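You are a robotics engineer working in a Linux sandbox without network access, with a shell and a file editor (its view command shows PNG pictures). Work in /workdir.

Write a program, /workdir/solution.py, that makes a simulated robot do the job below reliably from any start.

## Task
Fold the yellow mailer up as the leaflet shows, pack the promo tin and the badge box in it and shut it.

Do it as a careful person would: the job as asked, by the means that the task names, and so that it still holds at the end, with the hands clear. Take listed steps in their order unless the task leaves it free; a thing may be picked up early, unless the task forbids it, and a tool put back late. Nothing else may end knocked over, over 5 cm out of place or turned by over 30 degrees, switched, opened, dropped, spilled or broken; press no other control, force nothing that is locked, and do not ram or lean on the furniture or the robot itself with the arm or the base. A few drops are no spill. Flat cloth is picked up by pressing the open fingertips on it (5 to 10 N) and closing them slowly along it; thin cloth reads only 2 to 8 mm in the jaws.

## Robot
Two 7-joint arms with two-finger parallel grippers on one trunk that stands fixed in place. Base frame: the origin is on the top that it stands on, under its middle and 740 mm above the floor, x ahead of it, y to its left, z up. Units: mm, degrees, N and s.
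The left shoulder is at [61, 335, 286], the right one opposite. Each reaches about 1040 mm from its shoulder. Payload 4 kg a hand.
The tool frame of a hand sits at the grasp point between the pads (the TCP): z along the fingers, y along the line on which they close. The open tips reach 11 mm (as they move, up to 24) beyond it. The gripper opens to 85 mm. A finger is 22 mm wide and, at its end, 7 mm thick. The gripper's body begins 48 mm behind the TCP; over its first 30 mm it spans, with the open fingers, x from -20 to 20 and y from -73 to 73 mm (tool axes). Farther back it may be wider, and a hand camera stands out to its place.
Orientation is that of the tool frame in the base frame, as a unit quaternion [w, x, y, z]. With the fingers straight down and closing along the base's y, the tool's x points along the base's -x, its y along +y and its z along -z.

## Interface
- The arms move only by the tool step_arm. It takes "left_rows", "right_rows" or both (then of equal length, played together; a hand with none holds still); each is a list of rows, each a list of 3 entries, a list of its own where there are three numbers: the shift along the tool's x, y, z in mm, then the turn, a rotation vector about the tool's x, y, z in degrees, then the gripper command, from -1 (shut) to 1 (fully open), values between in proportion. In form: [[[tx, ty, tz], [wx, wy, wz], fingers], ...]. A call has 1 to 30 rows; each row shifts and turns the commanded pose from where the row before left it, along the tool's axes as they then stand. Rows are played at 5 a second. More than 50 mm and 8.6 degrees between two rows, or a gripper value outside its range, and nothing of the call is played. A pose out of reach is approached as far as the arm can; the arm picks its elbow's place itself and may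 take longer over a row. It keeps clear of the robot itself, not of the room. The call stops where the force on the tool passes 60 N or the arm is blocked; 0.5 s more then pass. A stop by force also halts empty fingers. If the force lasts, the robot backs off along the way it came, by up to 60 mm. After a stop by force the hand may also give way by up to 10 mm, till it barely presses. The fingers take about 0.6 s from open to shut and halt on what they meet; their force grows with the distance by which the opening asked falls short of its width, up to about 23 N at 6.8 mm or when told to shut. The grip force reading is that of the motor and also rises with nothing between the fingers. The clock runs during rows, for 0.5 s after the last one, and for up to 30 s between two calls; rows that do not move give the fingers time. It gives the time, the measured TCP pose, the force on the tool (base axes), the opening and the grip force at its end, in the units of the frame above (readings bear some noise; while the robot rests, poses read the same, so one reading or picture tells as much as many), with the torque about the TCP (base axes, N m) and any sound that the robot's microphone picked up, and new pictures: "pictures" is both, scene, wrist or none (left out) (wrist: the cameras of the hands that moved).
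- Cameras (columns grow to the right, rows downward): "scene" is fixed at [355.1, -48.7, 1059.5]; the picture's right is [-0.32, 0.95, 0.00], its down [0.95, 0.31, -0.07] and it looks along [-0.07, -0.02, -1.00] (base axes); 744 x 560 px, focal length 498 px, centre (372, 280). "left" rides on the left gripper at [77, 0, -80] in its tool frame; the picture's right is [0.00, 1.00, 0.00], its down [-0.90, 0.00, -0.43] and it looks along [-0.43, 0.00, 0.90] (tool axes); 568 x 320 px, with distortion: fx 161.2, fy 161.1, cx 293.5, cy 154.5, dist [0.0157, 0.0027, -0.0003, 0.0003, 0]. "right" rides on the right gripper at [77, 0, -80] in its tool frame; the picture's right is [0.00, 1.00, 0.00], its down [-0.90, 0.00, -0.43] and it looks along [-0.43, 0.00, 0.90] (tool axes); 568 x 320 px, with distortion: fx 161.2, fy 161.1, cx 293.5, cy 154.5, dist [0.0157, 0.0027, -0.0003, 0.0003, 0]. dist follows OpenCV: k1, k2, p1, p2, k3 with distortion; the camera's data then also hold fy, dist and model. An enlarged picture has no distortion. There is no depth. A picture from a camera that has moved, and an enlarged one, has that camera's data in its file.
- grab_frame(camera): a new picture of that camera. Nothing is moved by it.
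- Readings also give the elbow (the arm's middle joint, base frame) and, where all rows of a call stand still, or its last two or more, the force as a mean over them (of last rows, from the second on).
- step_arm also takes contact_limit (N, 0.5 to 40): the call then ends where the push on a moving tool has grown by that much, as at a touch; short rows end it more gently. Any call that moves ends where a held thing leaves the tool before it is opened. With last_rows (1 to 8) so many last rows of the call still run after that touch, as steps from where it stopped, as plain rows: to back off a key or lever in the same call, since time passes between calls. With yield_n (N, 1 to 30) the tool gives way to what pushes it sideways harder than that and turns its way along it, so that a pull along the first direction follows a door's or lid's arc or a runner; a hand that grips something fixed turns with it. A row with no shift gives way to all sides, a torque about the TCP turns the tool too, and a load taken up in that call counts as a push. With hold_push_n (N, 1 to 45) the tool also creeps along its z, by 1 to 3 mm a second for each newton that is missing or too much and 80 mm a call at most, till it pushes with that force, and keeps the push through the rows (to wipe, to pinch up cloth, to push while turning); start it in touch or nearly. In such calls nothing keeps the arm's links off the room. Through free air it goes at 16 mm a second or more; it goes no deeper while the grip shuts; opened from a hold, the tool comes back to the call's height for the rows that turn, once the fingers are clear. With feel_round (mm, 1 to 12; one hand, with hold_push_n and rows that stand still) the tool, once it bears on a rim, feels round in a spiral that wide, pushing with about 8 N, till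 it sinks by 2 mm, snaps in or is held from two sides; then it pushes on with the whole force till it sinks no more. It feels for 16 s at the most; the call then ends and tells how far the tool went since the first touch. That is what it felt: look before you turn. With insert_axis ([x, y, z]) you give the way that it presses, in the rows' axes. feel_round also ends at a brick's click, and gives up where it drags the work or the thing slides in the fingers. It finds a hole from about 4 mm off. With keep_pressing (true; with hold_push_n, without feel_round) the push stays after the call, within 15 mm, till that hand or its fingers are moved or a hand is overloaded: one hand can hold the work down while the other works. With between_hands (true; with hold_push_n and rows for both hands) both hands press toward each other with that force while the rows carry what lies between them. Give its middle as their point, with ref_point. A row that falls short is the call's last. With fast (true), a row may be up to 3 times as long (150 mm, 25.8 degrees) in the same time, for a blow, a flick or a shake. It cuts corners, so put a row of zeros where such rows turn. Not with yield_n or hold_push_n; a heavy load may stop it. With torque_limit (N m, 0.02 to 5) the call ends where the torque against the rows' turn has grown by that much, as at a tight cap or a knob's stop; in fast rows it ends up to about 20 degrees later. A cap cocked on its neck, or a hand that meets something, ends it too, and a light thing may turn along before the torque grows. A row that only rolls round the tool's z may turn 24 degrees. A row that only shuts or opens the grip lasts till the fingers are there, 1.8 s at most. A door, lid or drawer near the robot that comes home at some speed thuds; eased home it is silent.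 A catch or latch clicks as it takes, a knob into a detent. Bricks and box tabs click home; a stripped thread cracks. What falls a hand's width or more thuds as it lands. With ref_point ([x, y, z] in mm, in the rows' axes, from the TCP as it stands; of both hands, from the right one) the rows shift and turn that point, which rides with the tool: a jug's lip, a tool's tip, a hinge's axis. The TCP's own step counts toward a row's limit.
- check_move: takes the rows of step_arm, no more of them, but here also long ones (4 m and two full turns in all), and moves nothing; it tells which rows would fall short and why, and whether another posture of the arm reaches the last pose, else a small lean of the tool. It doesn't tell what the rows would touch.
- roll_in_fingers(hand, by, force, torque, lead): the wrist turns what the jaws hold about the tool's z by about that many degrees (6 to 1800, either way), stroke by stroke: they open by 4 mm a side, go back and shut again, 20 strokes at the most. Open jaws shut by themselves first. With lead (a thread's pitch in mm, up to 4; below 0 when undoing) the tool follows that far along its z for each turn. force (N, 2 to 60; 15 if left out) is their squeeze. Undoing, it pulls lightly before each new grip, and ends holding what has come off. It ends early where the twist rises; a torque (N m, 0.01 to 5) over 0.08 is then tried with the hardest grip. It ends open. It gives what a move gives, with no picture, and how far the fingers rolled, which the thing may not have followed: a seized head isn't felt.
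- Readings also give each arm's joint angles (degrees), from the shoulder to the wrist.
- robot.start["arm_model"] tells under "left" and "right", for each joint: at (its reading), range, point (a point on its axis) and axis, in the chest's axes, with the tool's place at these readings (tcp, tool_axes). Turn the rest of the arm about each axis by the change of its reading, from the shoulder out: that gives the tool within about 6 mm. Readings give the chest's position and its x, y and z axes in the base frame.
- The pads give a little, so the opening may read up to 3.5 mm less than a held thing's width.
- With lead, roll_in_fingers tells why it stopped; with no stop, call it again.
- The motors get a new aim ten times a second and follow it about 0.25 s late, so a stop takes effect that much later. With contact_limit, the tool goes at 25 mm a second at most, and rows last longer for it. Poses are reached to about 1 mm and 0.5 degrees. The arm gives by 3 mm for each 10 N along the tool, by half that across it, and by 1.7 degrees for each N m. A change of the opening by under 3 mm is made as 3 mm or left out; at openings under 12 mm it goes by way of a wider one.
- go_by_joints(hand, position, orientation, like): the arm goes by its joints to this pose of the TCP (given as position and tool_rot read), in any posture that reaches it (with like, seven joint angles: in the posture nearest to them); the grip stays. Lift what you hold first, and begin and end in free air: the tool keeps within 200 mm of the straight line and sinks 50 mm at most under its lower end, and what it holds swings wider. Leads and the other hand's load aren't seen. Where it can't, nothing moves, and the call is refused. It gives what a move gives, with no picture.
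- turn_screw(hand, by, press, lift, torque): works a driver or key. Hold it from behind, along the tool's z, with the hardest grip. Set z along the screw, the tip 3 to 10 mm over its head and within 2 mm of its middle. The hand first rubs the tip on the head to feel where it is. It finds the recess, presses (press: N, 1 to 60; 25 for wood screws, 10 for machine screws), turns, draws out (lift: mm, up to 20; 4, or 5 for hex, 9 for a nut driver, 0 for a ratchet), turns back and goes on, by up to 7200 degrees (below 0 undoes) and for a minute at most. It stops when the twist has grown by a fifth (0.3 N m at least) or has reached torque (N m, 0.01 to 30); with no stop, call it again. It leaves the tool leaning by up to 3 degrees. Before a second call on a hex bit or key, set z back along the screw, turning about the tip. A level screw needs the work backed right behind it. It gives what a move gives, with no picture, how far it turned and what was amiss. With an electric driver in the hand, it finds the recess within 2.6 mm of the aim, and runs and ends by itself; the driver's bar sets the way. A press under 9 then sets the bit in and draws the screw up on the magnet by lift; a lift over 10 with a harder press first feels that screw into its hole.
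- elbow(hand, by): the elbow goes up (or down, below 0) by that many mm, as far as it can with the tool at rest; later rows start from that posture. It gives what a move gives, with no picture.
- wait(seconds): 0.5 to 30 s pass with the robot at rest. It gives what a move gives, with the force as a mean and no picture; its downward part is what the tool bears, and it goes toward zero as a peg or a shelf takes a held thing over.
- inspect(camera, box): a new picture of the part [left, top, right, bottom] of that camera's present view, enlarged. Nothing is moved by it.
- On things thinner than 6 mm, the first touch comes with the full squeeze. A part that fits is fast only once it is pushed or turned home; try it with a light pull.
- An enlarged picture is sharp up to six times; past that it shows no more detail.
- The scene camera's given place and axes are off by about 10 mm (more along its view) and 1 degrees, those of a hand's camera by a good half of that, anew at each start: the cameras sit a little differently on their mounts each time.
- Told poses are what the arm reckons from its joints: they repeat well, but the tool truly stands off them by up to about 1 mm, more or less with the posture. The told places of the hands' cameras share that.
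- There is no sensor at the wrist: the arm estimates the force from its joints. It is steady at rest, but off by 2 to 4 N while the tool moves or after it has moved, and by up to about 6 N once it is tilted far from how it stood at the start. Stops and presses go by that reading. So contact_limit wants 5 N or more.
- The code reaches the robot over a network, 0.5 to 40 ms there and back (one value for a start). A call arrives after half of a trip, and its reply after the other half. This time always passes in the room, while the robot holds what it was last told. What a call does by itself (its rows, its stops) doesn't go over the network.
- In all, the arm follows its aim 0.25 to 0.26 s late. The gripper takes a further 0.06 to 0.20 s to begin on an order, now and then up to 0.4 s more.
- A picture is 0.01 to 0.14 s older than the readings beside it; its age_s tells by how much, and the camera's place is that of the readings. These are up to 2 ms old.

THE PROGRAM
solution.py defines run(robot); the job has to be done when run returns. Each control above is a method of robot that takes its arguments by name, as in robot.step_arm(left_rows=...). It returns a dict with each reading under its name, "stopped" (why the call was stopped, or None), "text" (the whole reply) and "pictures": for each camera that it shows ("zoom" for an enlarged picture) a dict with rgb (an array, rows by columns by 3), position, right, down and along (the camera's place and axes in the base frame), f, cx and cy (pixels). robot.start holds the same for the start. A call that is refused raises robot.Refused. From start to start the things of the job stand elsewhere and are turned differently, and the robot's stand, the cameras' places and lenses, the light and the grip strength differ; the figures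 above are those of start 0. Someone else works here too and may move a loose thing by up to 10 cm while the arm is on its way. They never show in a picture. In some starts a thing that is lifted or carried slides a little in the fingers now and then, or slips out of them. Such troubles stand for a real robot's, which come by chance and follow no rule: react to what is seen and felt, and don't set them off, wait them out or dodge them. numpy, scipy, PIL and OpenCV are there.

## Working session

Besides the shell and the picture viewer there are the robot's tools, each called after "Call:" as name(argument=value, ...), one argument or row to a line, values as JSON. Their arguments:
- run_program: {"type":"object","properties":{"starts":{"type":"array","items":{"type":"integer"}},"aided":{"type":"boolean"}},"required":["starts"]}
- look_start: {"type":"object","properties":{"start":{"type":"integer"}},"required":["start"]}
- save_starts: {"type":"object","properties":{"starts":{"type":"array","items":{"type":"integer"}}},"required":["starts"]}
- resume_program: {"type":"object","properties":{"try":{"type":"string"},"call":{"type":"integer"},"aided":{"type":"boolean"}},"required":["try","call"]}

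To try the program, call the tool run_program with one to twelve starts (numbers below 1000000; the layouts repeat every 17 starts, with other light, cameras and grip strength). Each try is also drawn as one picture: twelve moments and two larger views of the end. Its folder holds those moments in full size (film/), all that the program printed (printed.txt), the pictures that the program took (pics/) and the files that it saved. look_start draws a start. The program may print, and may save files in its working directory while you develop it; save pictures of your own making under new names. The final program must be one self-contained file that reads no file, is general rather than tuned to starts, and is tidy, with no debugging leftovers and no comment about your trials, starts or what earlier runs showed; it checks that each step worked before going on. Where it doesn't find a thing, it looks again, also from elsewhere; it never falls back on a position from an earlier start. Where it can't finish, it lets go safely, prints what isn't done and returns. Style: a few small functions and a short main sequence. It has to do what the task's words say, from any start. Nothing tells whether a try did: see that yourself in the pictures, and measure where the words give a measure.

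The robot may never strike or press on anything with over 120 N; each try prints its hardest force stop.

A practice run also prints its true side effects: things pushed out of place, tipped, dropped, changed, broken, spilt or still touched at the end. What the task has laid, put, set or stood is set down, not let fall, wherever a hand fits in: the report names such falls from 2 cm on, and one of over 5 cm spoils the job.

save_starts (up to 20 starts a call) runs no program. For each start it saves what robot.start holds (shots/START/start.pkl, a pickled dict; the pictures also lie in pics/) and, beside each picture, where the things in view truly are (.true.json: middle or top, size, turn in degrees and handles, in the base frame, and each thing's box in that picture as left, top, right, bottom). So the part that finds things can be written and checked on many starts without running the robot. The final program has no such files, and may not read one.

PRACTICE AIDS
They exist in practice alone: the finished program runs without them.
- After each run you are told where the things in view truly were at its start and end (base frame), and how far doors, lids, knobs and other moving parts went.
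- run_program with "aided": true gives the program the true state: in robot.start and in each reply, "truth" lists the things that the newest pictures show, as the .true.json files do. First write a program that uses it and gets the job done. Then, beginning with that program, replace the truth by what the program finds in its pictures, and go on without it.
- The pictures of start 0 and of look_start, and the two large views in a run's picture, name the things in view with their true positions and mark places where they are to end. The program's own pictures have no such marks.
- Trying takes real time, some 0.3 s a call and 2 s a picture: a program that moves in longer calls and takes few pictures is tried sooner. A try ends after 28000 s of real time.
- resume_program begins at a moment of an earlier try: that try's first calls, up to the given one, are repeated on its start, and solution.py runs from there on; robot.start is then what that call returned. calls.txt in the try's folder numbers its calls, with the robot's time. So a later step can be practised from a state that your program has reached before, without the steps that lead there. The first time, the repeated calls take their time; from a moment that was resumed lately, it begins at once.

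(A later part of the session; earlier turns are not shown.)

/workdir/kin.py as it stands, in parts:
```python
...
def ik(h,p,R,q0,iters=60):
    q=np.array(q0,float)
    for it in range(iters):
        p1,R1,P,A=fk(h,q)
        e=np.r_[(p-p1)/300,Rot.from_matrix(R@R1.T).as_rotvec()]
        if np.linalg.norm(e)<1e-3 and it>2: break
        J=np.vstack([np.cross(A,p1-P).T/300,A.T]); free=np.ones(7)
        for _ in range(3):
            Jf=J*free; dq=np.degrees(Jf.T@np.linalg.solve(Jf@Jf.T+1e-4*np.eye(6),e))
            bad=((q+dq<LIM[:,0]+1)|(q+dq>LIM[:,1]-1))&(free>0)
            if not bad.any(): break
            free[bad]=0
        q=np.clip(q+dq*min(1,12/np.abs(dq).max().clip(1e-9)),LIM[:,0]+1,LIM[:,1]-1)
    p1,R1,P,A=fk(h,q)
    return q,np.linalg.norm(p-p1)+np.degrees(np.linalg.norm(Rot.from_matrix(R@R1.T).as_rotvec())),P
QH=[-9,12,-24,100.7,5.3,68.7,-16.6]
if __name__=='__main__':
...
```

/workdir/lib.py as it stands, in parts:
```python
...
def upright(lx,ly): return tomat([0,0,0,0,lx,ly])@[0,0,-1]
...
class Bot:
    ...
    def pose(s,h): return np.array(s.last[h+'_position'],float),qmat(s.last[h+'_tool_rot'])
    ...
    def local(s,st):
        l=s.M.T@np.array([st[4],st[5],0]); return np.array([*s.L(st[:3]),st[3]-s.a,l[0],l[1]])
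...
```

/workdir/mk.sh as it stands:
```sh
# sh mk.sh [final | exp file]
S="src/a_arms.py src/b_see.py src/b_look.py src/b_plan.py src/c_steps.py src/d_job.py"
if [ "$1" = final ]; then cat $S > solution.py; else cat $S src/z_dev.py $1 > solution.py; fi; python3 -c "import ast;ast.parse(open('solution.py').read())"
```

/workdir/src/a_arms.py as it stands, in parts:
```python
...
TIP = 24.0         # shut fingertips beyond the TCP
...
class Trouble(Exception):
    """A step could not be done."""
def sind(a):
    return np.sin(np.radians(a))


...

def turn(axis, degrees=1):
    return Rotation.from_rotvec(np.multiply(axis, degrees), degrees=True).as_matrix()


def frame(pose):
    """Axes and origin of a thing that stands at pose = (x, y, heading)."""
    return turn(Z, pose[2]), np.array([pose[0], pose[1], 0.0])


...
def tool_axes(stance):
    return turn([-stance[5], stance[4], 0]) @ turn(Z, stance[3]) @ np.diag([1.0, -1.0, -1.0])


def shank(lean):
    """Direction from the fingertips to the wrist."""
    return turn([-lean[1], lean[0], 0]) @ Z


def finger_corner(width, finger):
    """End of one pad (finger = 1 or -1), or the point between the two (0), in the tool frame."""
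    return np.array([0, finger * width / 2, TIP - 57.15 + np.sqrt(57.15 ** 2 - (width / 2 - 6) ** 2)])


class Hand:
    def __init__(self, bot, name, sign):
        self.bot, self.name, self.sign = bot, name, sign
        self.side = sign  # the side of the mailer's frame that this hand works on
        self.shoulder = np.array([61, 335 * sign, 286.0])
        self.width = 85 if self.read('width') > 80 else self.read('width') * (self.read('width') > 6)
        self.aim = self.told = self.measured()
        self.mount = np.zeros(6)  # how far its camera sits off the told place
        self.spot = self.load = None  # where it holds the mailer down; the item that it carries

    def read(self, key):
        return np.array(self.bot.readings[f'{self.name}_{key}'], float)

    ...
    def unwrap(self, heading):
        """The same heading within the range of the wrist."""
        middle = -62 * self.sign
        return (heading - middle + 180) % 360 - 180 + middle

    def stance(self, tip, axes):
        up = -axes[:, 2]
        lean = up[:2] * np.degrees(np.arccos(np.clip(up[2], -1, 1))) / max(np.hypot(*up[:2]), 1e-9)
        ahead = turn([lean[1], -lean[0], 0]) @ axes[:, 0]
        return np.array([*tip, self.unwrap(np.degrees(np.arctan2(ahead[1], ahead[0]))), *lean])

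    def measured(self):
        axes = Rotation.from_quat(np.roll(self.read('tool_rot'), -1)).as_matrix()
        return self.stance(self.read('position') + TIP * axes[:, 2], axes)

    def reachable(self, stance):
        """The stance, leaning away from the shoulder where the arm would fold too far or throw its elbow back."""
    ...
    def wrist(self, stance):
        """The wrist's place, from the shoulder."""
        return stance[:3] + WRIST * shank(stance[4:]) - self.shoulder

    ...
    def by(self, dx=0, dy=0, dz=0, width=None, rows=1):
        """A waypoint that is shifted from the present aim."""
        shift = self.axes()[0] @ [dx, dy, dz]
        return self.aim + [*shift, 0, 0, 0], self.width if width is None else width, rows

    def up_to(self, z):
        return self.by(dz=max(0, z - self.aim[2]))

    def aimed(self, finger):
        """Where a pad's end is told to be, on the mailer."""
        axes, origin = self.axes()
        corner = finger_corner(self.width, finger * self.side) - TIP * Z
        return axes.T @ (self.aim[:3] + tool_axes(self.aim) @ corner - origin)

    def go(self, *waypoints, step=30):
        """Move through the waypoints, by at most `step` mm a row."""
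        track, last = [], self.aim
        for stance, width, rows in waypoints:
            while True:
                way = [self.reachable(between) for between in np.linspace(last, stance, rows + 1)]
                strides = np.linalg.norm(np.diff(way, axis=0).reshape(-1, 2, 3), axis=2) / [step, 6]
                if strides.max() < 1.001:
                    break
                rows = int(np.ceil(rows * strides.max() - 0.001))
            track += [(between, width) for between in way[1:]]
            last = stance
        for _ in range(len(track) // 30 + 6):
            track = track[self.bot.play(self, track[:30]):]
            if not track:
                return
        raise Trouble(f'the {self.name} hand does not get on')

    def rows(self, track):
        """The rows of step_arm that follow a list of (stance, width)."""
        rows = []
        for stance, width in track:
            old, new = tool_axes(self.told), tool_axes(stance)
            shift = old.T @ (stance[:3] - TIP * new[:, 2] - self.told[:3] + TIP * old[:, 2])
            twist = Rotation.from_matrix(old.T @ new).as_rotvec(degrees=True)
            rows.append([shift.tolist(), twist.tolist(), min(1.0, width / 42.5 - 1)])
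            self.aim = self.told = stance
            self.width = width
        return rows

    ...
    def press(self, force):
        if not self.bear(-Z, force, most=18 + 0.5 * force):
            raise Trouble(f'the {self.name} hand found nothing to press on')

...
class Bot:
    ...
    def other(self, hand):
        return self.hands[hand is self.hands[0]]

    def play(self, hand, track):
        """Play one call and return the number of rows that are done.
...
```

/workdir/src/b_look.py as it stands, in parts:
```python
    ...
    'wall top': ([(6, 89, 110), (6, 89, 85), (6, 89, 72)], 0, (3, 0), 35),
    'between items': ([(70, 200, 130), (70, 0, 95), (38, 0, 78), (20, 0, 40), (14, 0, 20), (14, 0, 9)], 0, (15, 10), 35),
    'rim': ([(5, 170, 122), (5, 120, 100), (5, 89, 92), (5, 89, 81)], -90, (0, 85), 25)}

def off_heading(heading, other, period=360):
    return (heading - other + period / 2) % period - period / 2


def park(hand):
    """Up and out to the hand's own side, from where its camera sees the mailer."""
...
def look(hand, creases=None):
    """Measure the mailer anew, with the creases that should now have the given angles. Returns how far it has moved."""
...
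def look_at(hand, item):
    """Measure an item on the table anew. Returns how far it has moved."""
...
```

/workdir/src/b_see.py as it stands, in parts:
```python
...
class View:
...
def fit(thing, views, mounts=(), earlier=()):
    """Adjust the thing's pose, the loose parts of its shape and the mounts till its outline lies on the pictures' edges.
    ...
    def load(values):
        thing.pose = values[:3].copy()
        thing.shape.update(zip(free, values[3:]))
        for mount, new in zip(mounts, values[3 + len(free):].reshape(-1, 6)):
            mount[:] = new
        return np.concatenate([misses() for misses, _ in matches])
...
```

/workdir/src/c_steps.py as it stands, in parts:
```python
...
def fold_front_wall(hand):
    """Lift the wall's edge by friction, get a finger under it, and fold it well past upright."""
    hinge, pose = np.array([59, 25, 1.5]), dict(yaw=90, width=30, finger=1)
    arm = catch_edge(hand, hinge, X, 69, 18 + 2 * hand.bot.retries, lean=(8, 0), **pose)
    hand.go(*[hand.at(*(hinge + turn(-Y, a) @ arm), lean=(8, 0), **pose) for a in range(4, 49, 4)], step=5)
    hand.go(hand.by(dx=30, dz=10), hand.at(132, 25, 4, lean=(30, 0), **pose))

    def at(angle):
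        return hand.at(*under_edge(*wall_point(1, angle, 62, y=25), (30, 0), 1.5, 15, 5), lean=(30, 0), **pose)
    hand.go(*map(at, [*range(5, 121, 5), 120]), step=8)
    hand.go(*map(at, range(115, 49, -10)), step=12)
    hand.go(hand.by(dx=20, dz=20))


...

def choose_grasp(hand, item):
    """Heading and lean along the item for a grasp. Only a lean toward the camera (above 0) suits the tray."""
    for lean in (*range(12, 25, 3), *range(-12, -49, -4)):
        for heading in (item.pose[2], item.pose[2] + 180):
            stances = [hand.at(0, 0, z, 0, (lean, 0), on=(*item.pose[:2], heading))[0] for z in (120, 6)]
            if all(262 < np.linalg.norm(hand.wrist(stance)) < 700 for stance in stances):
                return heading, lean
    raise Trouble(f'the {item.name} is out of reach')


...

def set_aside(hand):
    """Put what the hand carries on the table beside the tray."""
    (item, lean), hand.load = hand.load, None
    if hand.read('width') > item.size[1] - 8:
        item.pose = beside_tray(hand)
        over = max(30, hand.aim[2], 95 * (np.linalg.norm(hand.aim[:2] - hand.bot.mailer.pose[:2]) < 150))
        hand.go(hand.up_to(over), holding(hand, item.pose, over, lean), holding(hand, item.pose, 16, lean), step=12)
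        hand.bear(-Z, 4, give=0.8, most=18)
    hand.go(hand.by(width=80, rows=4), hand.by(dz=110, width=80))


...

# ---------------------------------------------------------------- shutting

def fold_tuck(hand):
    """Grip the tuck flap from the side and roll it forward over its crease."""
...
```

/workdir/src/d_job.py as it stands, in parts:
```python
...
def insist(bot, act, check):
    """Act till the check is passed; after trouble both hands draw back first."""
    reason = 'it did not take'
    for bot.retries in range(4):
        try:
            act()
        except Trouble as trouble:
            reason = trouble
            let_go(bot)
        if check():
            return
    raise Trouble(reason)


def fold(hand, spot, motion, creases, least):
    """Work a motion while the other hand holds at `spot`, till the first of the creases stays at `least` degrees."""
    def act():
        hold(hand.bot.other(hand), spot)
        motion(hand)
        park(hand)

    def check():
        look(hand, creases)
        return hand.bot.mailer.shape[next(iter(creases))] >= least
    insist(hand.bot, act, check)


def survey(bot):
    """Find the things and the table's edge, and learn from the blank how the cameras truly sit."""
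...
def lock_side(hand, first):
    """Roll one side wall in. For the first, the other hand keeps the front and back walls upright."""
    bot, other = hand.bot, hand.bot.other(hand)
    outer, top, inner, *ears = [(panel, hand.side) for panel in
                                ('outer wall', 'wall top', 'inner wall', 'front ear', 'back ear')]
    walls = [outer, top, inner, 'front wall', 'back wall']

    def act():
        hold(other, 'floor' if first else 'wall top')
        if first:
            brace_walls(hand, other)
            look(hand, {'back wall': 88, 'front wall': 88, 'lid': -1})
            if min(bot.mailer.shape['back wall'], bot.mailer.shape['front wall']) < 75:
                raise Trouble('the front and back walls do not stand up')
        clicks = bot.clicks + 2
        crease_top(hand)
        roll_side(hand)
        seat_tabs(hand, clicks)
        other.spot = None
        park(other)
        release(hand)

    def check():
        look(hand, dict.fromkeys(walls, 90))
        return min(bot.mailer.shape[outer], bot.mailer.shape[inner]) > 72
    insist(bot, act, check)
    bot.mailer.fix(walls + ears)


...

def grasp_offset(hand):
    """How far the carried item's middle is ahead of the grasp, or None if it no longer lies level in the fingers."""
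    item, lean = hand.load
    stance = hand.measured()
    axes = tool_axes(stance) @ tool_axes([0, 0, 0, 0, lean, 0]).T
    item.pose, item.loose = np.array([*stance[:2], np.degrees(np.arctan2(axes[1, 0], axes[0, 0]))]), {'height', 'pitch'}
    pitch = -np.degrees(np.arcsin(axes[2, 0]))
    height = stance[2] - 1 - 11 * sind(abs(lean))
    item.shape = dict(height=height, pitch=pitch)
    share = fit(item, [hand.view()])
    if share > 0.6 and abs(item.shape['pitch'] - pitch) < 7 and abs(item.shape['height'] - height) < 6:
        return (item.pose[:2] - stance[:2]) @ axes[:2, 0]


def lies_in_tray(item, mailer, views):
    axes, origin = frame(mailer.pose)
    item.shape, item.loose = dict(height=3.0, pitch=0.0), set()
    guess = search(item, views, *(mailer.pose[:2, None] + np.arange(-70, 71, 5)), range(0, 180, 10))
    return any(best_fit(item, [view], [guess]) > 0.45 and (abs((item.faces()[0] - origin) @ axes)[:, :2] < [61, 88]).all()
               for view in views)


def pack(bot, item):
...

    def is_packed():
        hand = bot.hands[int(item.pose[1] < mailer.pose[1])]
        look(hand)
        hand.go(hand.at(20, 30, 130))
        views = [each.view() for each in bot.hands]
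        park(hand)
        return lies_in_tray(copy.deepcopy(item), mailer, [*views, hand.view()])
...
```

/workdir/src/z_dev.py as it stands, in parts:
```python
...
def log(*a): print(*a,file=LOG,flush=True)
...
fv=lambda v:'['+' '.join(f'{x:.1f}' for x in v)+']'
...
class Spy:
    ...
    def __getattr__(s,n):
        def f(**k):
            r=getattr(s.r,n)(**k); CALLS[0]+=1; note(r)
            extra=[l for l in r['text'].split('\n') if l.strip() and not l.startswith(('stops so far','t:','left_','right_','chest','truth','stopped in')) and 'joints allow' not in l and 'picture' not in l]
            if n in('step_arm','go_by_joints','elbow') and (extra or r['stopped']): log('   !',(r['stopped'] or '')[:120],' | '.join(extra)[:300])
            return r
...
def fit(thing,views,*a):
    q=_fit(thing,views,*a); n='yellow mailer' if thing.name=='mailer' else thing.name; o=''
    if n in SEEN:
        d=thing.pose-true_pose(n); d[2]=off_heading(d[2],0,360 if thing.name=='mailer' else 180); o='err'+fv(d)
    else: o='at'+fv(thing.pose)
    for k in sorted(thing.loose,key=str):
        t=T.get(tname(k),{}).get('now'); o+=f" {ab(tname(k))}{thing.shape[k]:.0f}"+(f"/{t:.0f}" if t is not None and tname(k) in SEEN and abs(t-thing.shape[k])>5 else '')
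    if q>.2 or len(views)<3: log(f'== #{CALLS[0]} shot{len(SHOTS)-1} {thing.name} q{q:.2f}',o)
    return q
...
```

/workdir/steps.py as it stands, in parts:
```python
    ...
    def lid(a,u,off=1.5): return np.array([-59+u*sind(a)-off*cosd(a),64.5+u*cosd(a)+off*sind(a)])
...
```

View /workdir/pics/s.png

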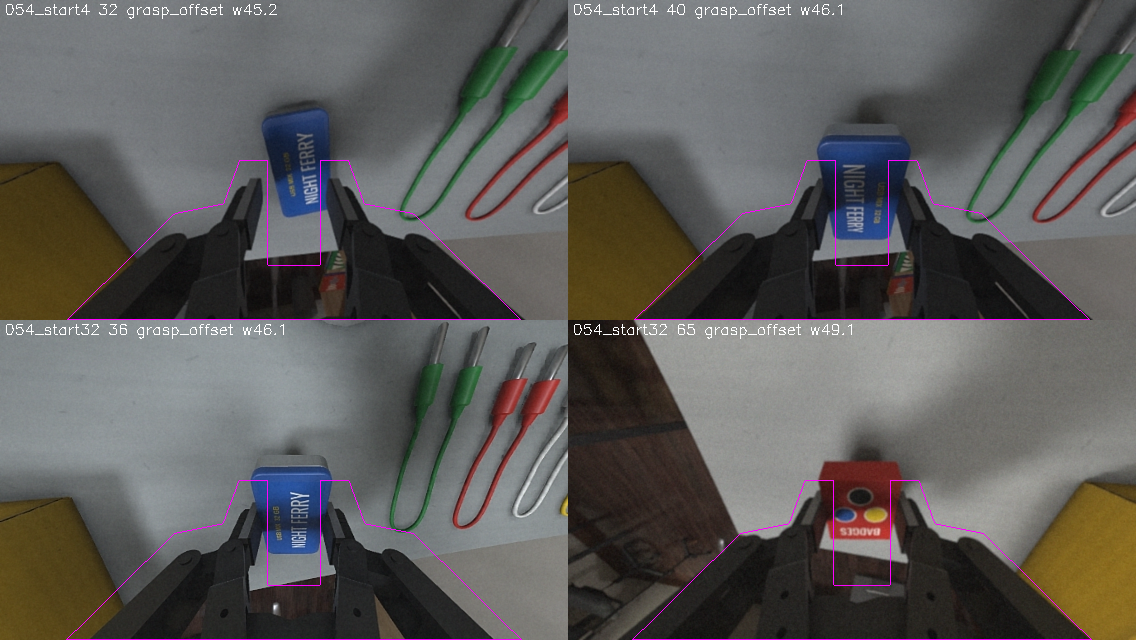

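```bash
cd /workdir && python3 - <<'EOF'
def sub(path,old,new,count=1):
    s=open(path).read(); assert old in s,(path,old); s=s.replace(old,new) if count==0 else s.replace(old,new,count); open(path,'w').write(s)
def between(path,a,b,new):
    s=open(path).read(); i,j=s.index(a),s.index(b); assert i<j; open(path,'w').write(s[:i]+new+s[j:])
A,S,L,C,J='src/a_arms.py','src/b_see.py','src/b_look.py','src/c_steps.py','src/d_job.py'
between(A,'    def go(self','    def rows(self','''    def track(self, waypoints, step):
        """The (stance, width) of each row through the waypoints, at most `step` mm apart."""
        track, last = [], self.aim
        for stance, width, rows in waypoints:
            while True:
                way = [self.reachable(between) for between in np.linspace(last, stance, rows + 1)]
                strides = np.linalg.norm(np.diff(way, axis=0).reshape(-1, 2, 3), axis=2) / [step, 6]
                if strides.max() < 1.001:
                    break
                rows = int(np.ceil(rows * strides.max() - 0.001))
            track += [(between, width) for between in way[1:]]
            last = stance
        return track

    def go(self, *waypoints, step=30):
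        """Move through the waypoints, and go on from where the hand stands if a call ends early."""
        track, setbacks = self.track(waypoints, step), 0
        self.trail += [stance for stance, _ in track]
        while track:
            done = self.bot.play(self, track[:30])
            if done == len(track[:30]):
                track = track[done:]
            elif (setbacks := setbacks + 1) < 6:
                track = self.track([(*row, 1) for row in track[done:]], step)
            else:
                raise Trouble(f'the {self.name} hand does not get on')

''')
sub(A,'''        self.spot = self.load = None  # where it holds the mailer down; the item that it carries
''','''        self.spot = None  # where it holds the mailer down
        self.load, self.trail = None, []  # the item that it carries, and its way since the grasp
''')
sub(A,'''    def aimed(self, finger):''','''    def local(self, point):
        """A point of the base frame in this hand's axes on the mailer."""
        axes, origin = self.axes()
        return (point - origin) @ axes

    def aimed(self, finger):''')
sub(A,'''        axes, origin = self.axes()
        corner = finger_corner(self.width, finger * self.side) - TIP * Z
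        return axes.T @ (self.aim[:3] + tool_axes(self.aim) @ corner - origin)
''','''        corner = finger_corner(self.width, finger * self.side) - TIP * Z
        return self.local(self.aim[:3] + tool_axes(self.aim) @ corner)
''')
sub(L,'set_aside(hand)','put_back(hand)')
sub(L,"(20, 0, 40), (14, 0, 20), (14, 0, 9)]","(20, 0, 40), (16, 0, 26)]")
sub(A,"most=18 + 0.5 * force","most=25 + 0.5 * force")
between(C,'def choose_grasp','''

# ---------------------------------------------------------------- shutting''','''STEEPEST = 24  # leaning more than this toward its camera, a hand does not fit into the tray


def grasp_height(lean):
    return 1 + 11 * sind(lean)


def holding(hand, pose, height, lean, width=0, roll=0, rows=1):
    """The waypoint for a grasp of an item at that pose and height, rolled about its length."""
    axes, origin = frame(pose)
    axes = axes @ turn(X, roll * hand.side)
    tip = origin + height * Z + grasp_height(lean) * axes[:, 2]
    return hand.stance(tip, axes @ tool_axes([0, 0, 0, 0, lean, 0])), width, rows


def bearing(vector):
    return np.degrees(np.arctan2(vector[1], vector[0]))


def choose_grasp(hand, item):
    """The heading, and the lean along the item, that keep the wrist off the shoulder and the camera off the tray."""
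    def cost(grasp):
        heading, lean = grasp
        stance = holding(hand, (*item.pose[:2], heading), 0, lean)[0]
        wrist, (x, y, _) = hand.wrist(stance), hand.local(stance[:3] + tool_axes(stance) @ [77, 0, -104])
        cramped = max(0, abs(np.linalg.norm(wrist) - 480) - 218)
        in_the_way = abs(x) < 110 and abs(y) < 130 + 40 * (x < 0)
        twist = abs(off_heading(heading, bearing(wrist)))
        return lean + twist / 10 + 4 * cramped + 100 * (lean > STEEPEST) + 300 * in_the_way
    return min(((item.pose[2] + flip, lean) for flip in (0, 180) for lean in range(12, 41, 4)), key=cost)


def pick(hand, item):
    """Come down on the item, looking at it on the way, and lift it. Returns the hand's lean."""
    def at(height, width=80, rows=1):
        item.pose[2] = heading + off_heading(item.pose[2], heading, 180)
        return holding(hand, item.pose, height, lean, width, rows=rows)
    for _ in range(6):
        heading, lean = choose_grasp(hand, item)
        hand.go(hand.up_to(110), at(170), at(100))
        if look_at(hand, item) < 15:
            hand.go(at(35))
            if look_at(hand, item) < 5:
                break
    else:
        raise Trouble(f'the {item.name} does not stay put')
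    hand.go(at(25), at(0, rows=3), at(0, item.size[1] + 12, 3), at(0, 0, 4))
    if abs(hand.read('width') - item.size[1]) > 5:
        raise Trouble(f'the fingers missed the {item.name}')
    hand.load, hand.trail = item, [at(1)[0]]
    hand.go(at(18, 0), step=9)
    return lean


def open_and_rise(hand):
    hand.load = None
    hand.go(hand.by(width=80, rows=4), hand.by(dz=110, width=80))


def turn_outward(hand, lean):
    """Set the item down again with its length turned away from the shoulder, so that it can be taken more upright."""
    item, start = hand.load, hand.load.pose
    change = np.clip(off_heading(bearing(start - hand.shoulder), start[2]), -50, 50) * Z
    hand.go(*[holding(hand, start + k * change, 18, lean) for k in (0.33, 0.67, 1)])
    hand.go(holding(hand, start + change, 1, lean), step=6)
    item.pose = start + change
    open_and_rise(hand)


def on_mailer(hand, x, y, yaw=0):
    return hand.at(x, y, 0, yaw)[0][[0, 1, 3]]


def carry(hand, lean):
    """Bring the item low over the table to the side of the tray; the camera swings round clear of the lid."""
    start = np.array([*hand.load.pose[:2], hand.unwrap(hand.load.pose[2])])
    beside, near = on_mailer(hand, 45, 255, -90), on_mailer(hand, 25, 190)
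    hand.go(*[holding(hand, start + (beside - start) * np.minimum(1, [2 * k, 2 * k, k]), 25, lean)
              for k in np.linspace(0, 1, 11)[1:]],
            *[holding(hand, beside + (near - beside) * k, 25 + 8 * k, lean, roll=18 * k)
              for k in np.linspace(0, 1, 6)[1:]], step=20)


def grasp_offset(hand, lean):
    """How far the carried item's middle is ahead of the grasp. It has to lie level in the fingers still."""
    item, stance, view = copy.deepcopy(hand.load), hand.measured(), hand.view()
    axes = tool_axes(stance) @ tool_axes([0, 0, 0, 0, lean, 0]).T
    view.eye, view.axes = (view.eye - stance[:3]) @ axes + grasp_height(lean) * Z, axes.T @ view.axes
    item.pose, item.loose = np.zeros(3), set(item.shape)
    if fit(item, [view]) < 0.5 or abs(item.pose[0]) > 15 or max(map(abs, item.shape.values())) > 7:
        raise Trouble(f'the {item.name} has shifted in the fingers')
    return item.pose[0]


def put_in(hand, lean, ahead):
    """Set the item down by the side wall, inner edge first: upright, the open hand would not fit there."""
    def at(y, height, width=0, roll=18, rows=1, x=-2):
        return holding(hand, on_mailer(hand, x - ahead, y), height, lean, width, roll, rows)
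    item, half = hand.load, hand.load.size[1] / 2
    y, low, wide = 69 - half, 3.5 + half * sind(18), 2 * half + 12
    hand.go(at(160, 82, x=0), at(y - 5, 82, x=0), at(y - 4, 70), at(y, 30), at(y, low, rows=4), step=20)
    hand.go(at(y, low, wide, rows=5))
    hand.load, item.pose = None, on_mailer(hand, -2, y)
    hand.go(at(y - 23, 82, wide, rows=6), at(30, 130, wide, 0, x=30))


def put_back(hand):
    """Take the item back along its way and set it down, or note where it has slipped out."""
    item, hand.load = hand.load, None
    if hand.read('width') > item.size[1] - 8:
        reached = np.linalg.norm(hand.trail - hand.aim, axis=1).argmin()
        hand.go(*[(stance, 0, 1) for stance in hand.trail[reached::-1]])
        open_and_rise(hand)
    else:
        item.pose = hand.aim[[0, 1, 3]]
        hand.go((hand.aim + [*(shank(hand.aim[4:]) * max(0, 110 - hand.aim[2])), 0, 0, 0], 0, 1))
''')
between(J,'def grasp_offset','def lies_in_tray','')
between(J,'''    def act():
        for _ in range(5):''','    def is_packed','''    def act():
        hand = bot.hands[int(item.pose[1] < mailer.pose[1])]
        lean = pick(hand, item)
        if lean > STEEPEST:
            turn_outward(hand, lean)
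            lean = pick(hand, item)
        carry(hand, min(lean, STEEPEST))
        look(bot.other(hand))
        put_in(hand, lean, grasp_offset(hand, lean))
        park(hand)

''')
sub(J,'''        if lean > STEEPEST:
            turn_outward(hand, lean)
            lean = pick(hand, item)
        carry(hand, min(lean, STEEPEST))
        look(bot.other(hand))
''','''        for _ in range(3):
            if lean > STEEPEST:
                turn_outward(hand, lean)
                lean = pick(hand, item)
        carry(hand, lean)
        look(bot.other(hand))
        if lean > STEEPEST or not hand.load:
            raise Trouble(f'the {item.name} cannot be brought to the tray')
''')
sub(J,"for bot.retries in range(4)","for bot.retries in range(5)")
sub(J,"walls = [outer, top, inner, 'front wall', 'back wall']","walls = [outer, top, inner] + ['front wall', 'back wall'] * first")
sub(C,"18 + 2 * hand.bot.retries","18 + 1.5 * hand.bot.retries")
sub(C,"8 + 2 * hand.bot.retries","8 + 1.5 * hand.bot.retries")
s=open(A).read()
s=s.replace("np.degrees(np.arctan2(ahead[1], ahead[0]))","bearing(ahead)")
s=s.replace('''def turn(axis''','''def bearing(vector):
    return np.degrees(np.arctan2(vector[1], vector[0]))


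def off_heading(heading, other, period=360):
    return (heading - other + period / 2) % period - period / 2


def turn(axis''')
s=s.replace('''        middle = -62 * self.sign
        return (heading - middle + 180) % 360 - 180 + middle
''','''        return off_heading(heading, -62 * self.sign) - 62 * self.sign
''')
open(A,'w').write(s)
sub(C,'''def bearing(vector):
    return np.degrees(np.arctan2(vector[1], vector[0]))


''','')
sub(L,'''def off_heading(heading, other, period=360):
    return (heading - other + period / 2) % period - period / 2


''','')
D='src/z_dev.py'
sub(D,"    if n in SEEN:\n        d=","    if sys._getframe(1).f_code.co_name=='grasp_offset': o='inhand'+fv(thing.pose)\n    elif n in SEEN:\n        d=")
sub(D,"if n in('step_arm','go_by_joints','elbow') and (extra or r['stopped']): log('   !',","if n in('step_arm','go_by_joints','elbow') and (extra or r['stopped']): log('   !',f\"t{r['t']}\",")
EOF
sh mk.sh; python3 - <<'EOF'
# offline check of grasp choice and auto-lean along the carry for all layouts
import pickle,json,glob,numpy as np
from ov import *
class R:
    start=pickle.load(open('shots/0/start.pkl','rb'))
bot=Bot(R)
def quiet(hand,track):
    for st,w in track: hand.aim=hand.told=st; hand.width=w; LOGT.append(st)
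    return len(track)
bot.play=quiet
lay={}
for k in range(17):
    T={}
    for f in glob.glob(f'shots/{k}/pics/*.true.json'):
        j=json.load(open(f))
        for t in (j if isinstance(j,list) else j.get('things',j.get('truth'))): T[t['name']]=t
    lay[k]=T
for k,T in lay.items():
    o=[]
    for my in (-50,40):
      bot.mailer.pose=np.array([290 if k in(6,11,15) else 336,my,180.])
      for h in bot.hands: h.side=-h.sign
      for h,it in zip(bot.hands,bot.items):
        if it.name not in T: o.append('?'); continue
        it.pose=np.array([*T[it.name]['centre'][:2],T[it.name]['yaw']-90.]); hd,l=choose_grasp(h,it); it.pose[2]=hd; s=f"{it.name[0]}{l}"
        LOGT=[]; h.load=it; h.aim=h.reachable(holding(h,it.pose,18,l)[0])
        if l>STEEPEST:
            turn_outward(h,l); hd,l=choose_grasp(h,it); it.pose[2]=hd; s+=f">{l}"; h.load=it; h.aim=h.reachable(holding(h,it.pose,18,l)[0])
        st=holding(h,it.pose,0,l)[0]; s+=f"(+{np.linalg.norm(h.reachable(st)-st):.0f})"
        LOGT=[]; carry(h,l); n=len(LOGT)
        # lowest corner of the item and worst wrist twist on the way
        low=99; tw=0
        for st in LOGT:
            ax=tool_axes(st)@tool_axes([0,0,0,0,l,0]).T; c=st[:3]-grasp_height(l)*ax[:,2]
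            low=min(low,c[2]-abs(ax[2,0])*it.size[0]/2-abs(ax[2,1])*it.size[1]/2); tw=max(tw,abs(st[3]-bearing(h.wrist(st))))
        o.append(s+f" n{n} low{low:.0f} tw{tw:.0f}")
    print(k,' | '.join(o))
EOF
```

```text
0 p20(+0) n50 low20 tw118 | b12(+0) n40 low21 tw134 | p20(+0) n50 low20 tw127 | b12(+0) n40 low21 tw124
1 p12(+0) n40 low21 tw123 | b16(+0) n50 low20 tw132 | p12(+0) n40 low21 tw133 | b16(+0) n50 low20 tw122
2 p24(+0) n40 low21 tw115 | b12(+0) n50 low20 tw134 | p24(+0) n40 low21 tw124 | b12(+0) n50 low20 tw124
3 p24(+0) n35 low21 tw115 | b24(+1) n35 low21 tw125 | p20(+2) n35 low21 tw127 | b24(+1) n35 low21 tw116
4 p36>24(+0) n40 low21 tw115 | b24(+0) n35 low21 tw125 | p36>24(+0) n40 low21 tw124 | b24(+0) n35 low21 tw116
5 p40>24(+2) n40 low21 tw115 | b12(+0) n40 low21 tw134 | p40>24(+2) n40 low21 tw124 | b12(+0) n40 low21 tw124
6 p16(+0) n35 low21 tw113 | b12(+0) n40 low20 tw126 | p16(+0) n30 low21 tw121 | b12(+0) n40 low21 tw117
7 p20(+0) n31 low21 tw118 | b24(+1) n30 low22 tw125 | p20(+0) n35 low21 tw127 | b24(+1) n35 low21 tw116
8 p16(+0) n40 low20 tw121 | b12(+0) n50 low20 tw134 | p16(+0) n40 low20 tw130 | b12(+0) n50 low20 tw124
9 p12(+0) n40 low21 tw123 | b40>24(+0) n31 low21 tw125 | p12(+0) n40 low21 tw133 | b40>24(+0) n35 low21 tw116
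10 p24(+0) n40 low21 tw115 | b12(+0) n50 low20 tw134 | p24(+0) n40 low21 tw124 | b12(+0) n50 low20 tw124
11 p24(+0) n50 low20 tw107 | b24(+1) n30 low20 tw114 | p24(+0) n50 low20 tw113 | b24(+1) n35 low21 tw108
12 p20(+0) n50 low20 tw118 | b20(+0) n30 low23 tw128 | p20(+0) n50 low20 tw127 | b20(+0) n35 low21 tw119
13 p20(+0) n50 low20 tw118 | b24(+0) n30 low22 tw125 | p20(+0) n50 low20 tw127 | b24(+0) n35 low21 tw116
14 p12(+0) n40 low21 tw123 | b16(+0) n50 low20 tw132 | p12(+0) n40 low21 tw133 | b16(+0) n50 low20 tw122
15 p36>20(+0) n30 low25 tw110 | b12(+0) n40 low20 tw126 | p40>20(+0) n50 low20 tw117 | b12(+0) n40 low21 tw117
16 p12(+0) n40 low21 tw123 | b40>24(+2) n40 low21 tw125 | p12(+0) n40 low21 tw133 | b40>24(+2) n40 low21 tw116
```

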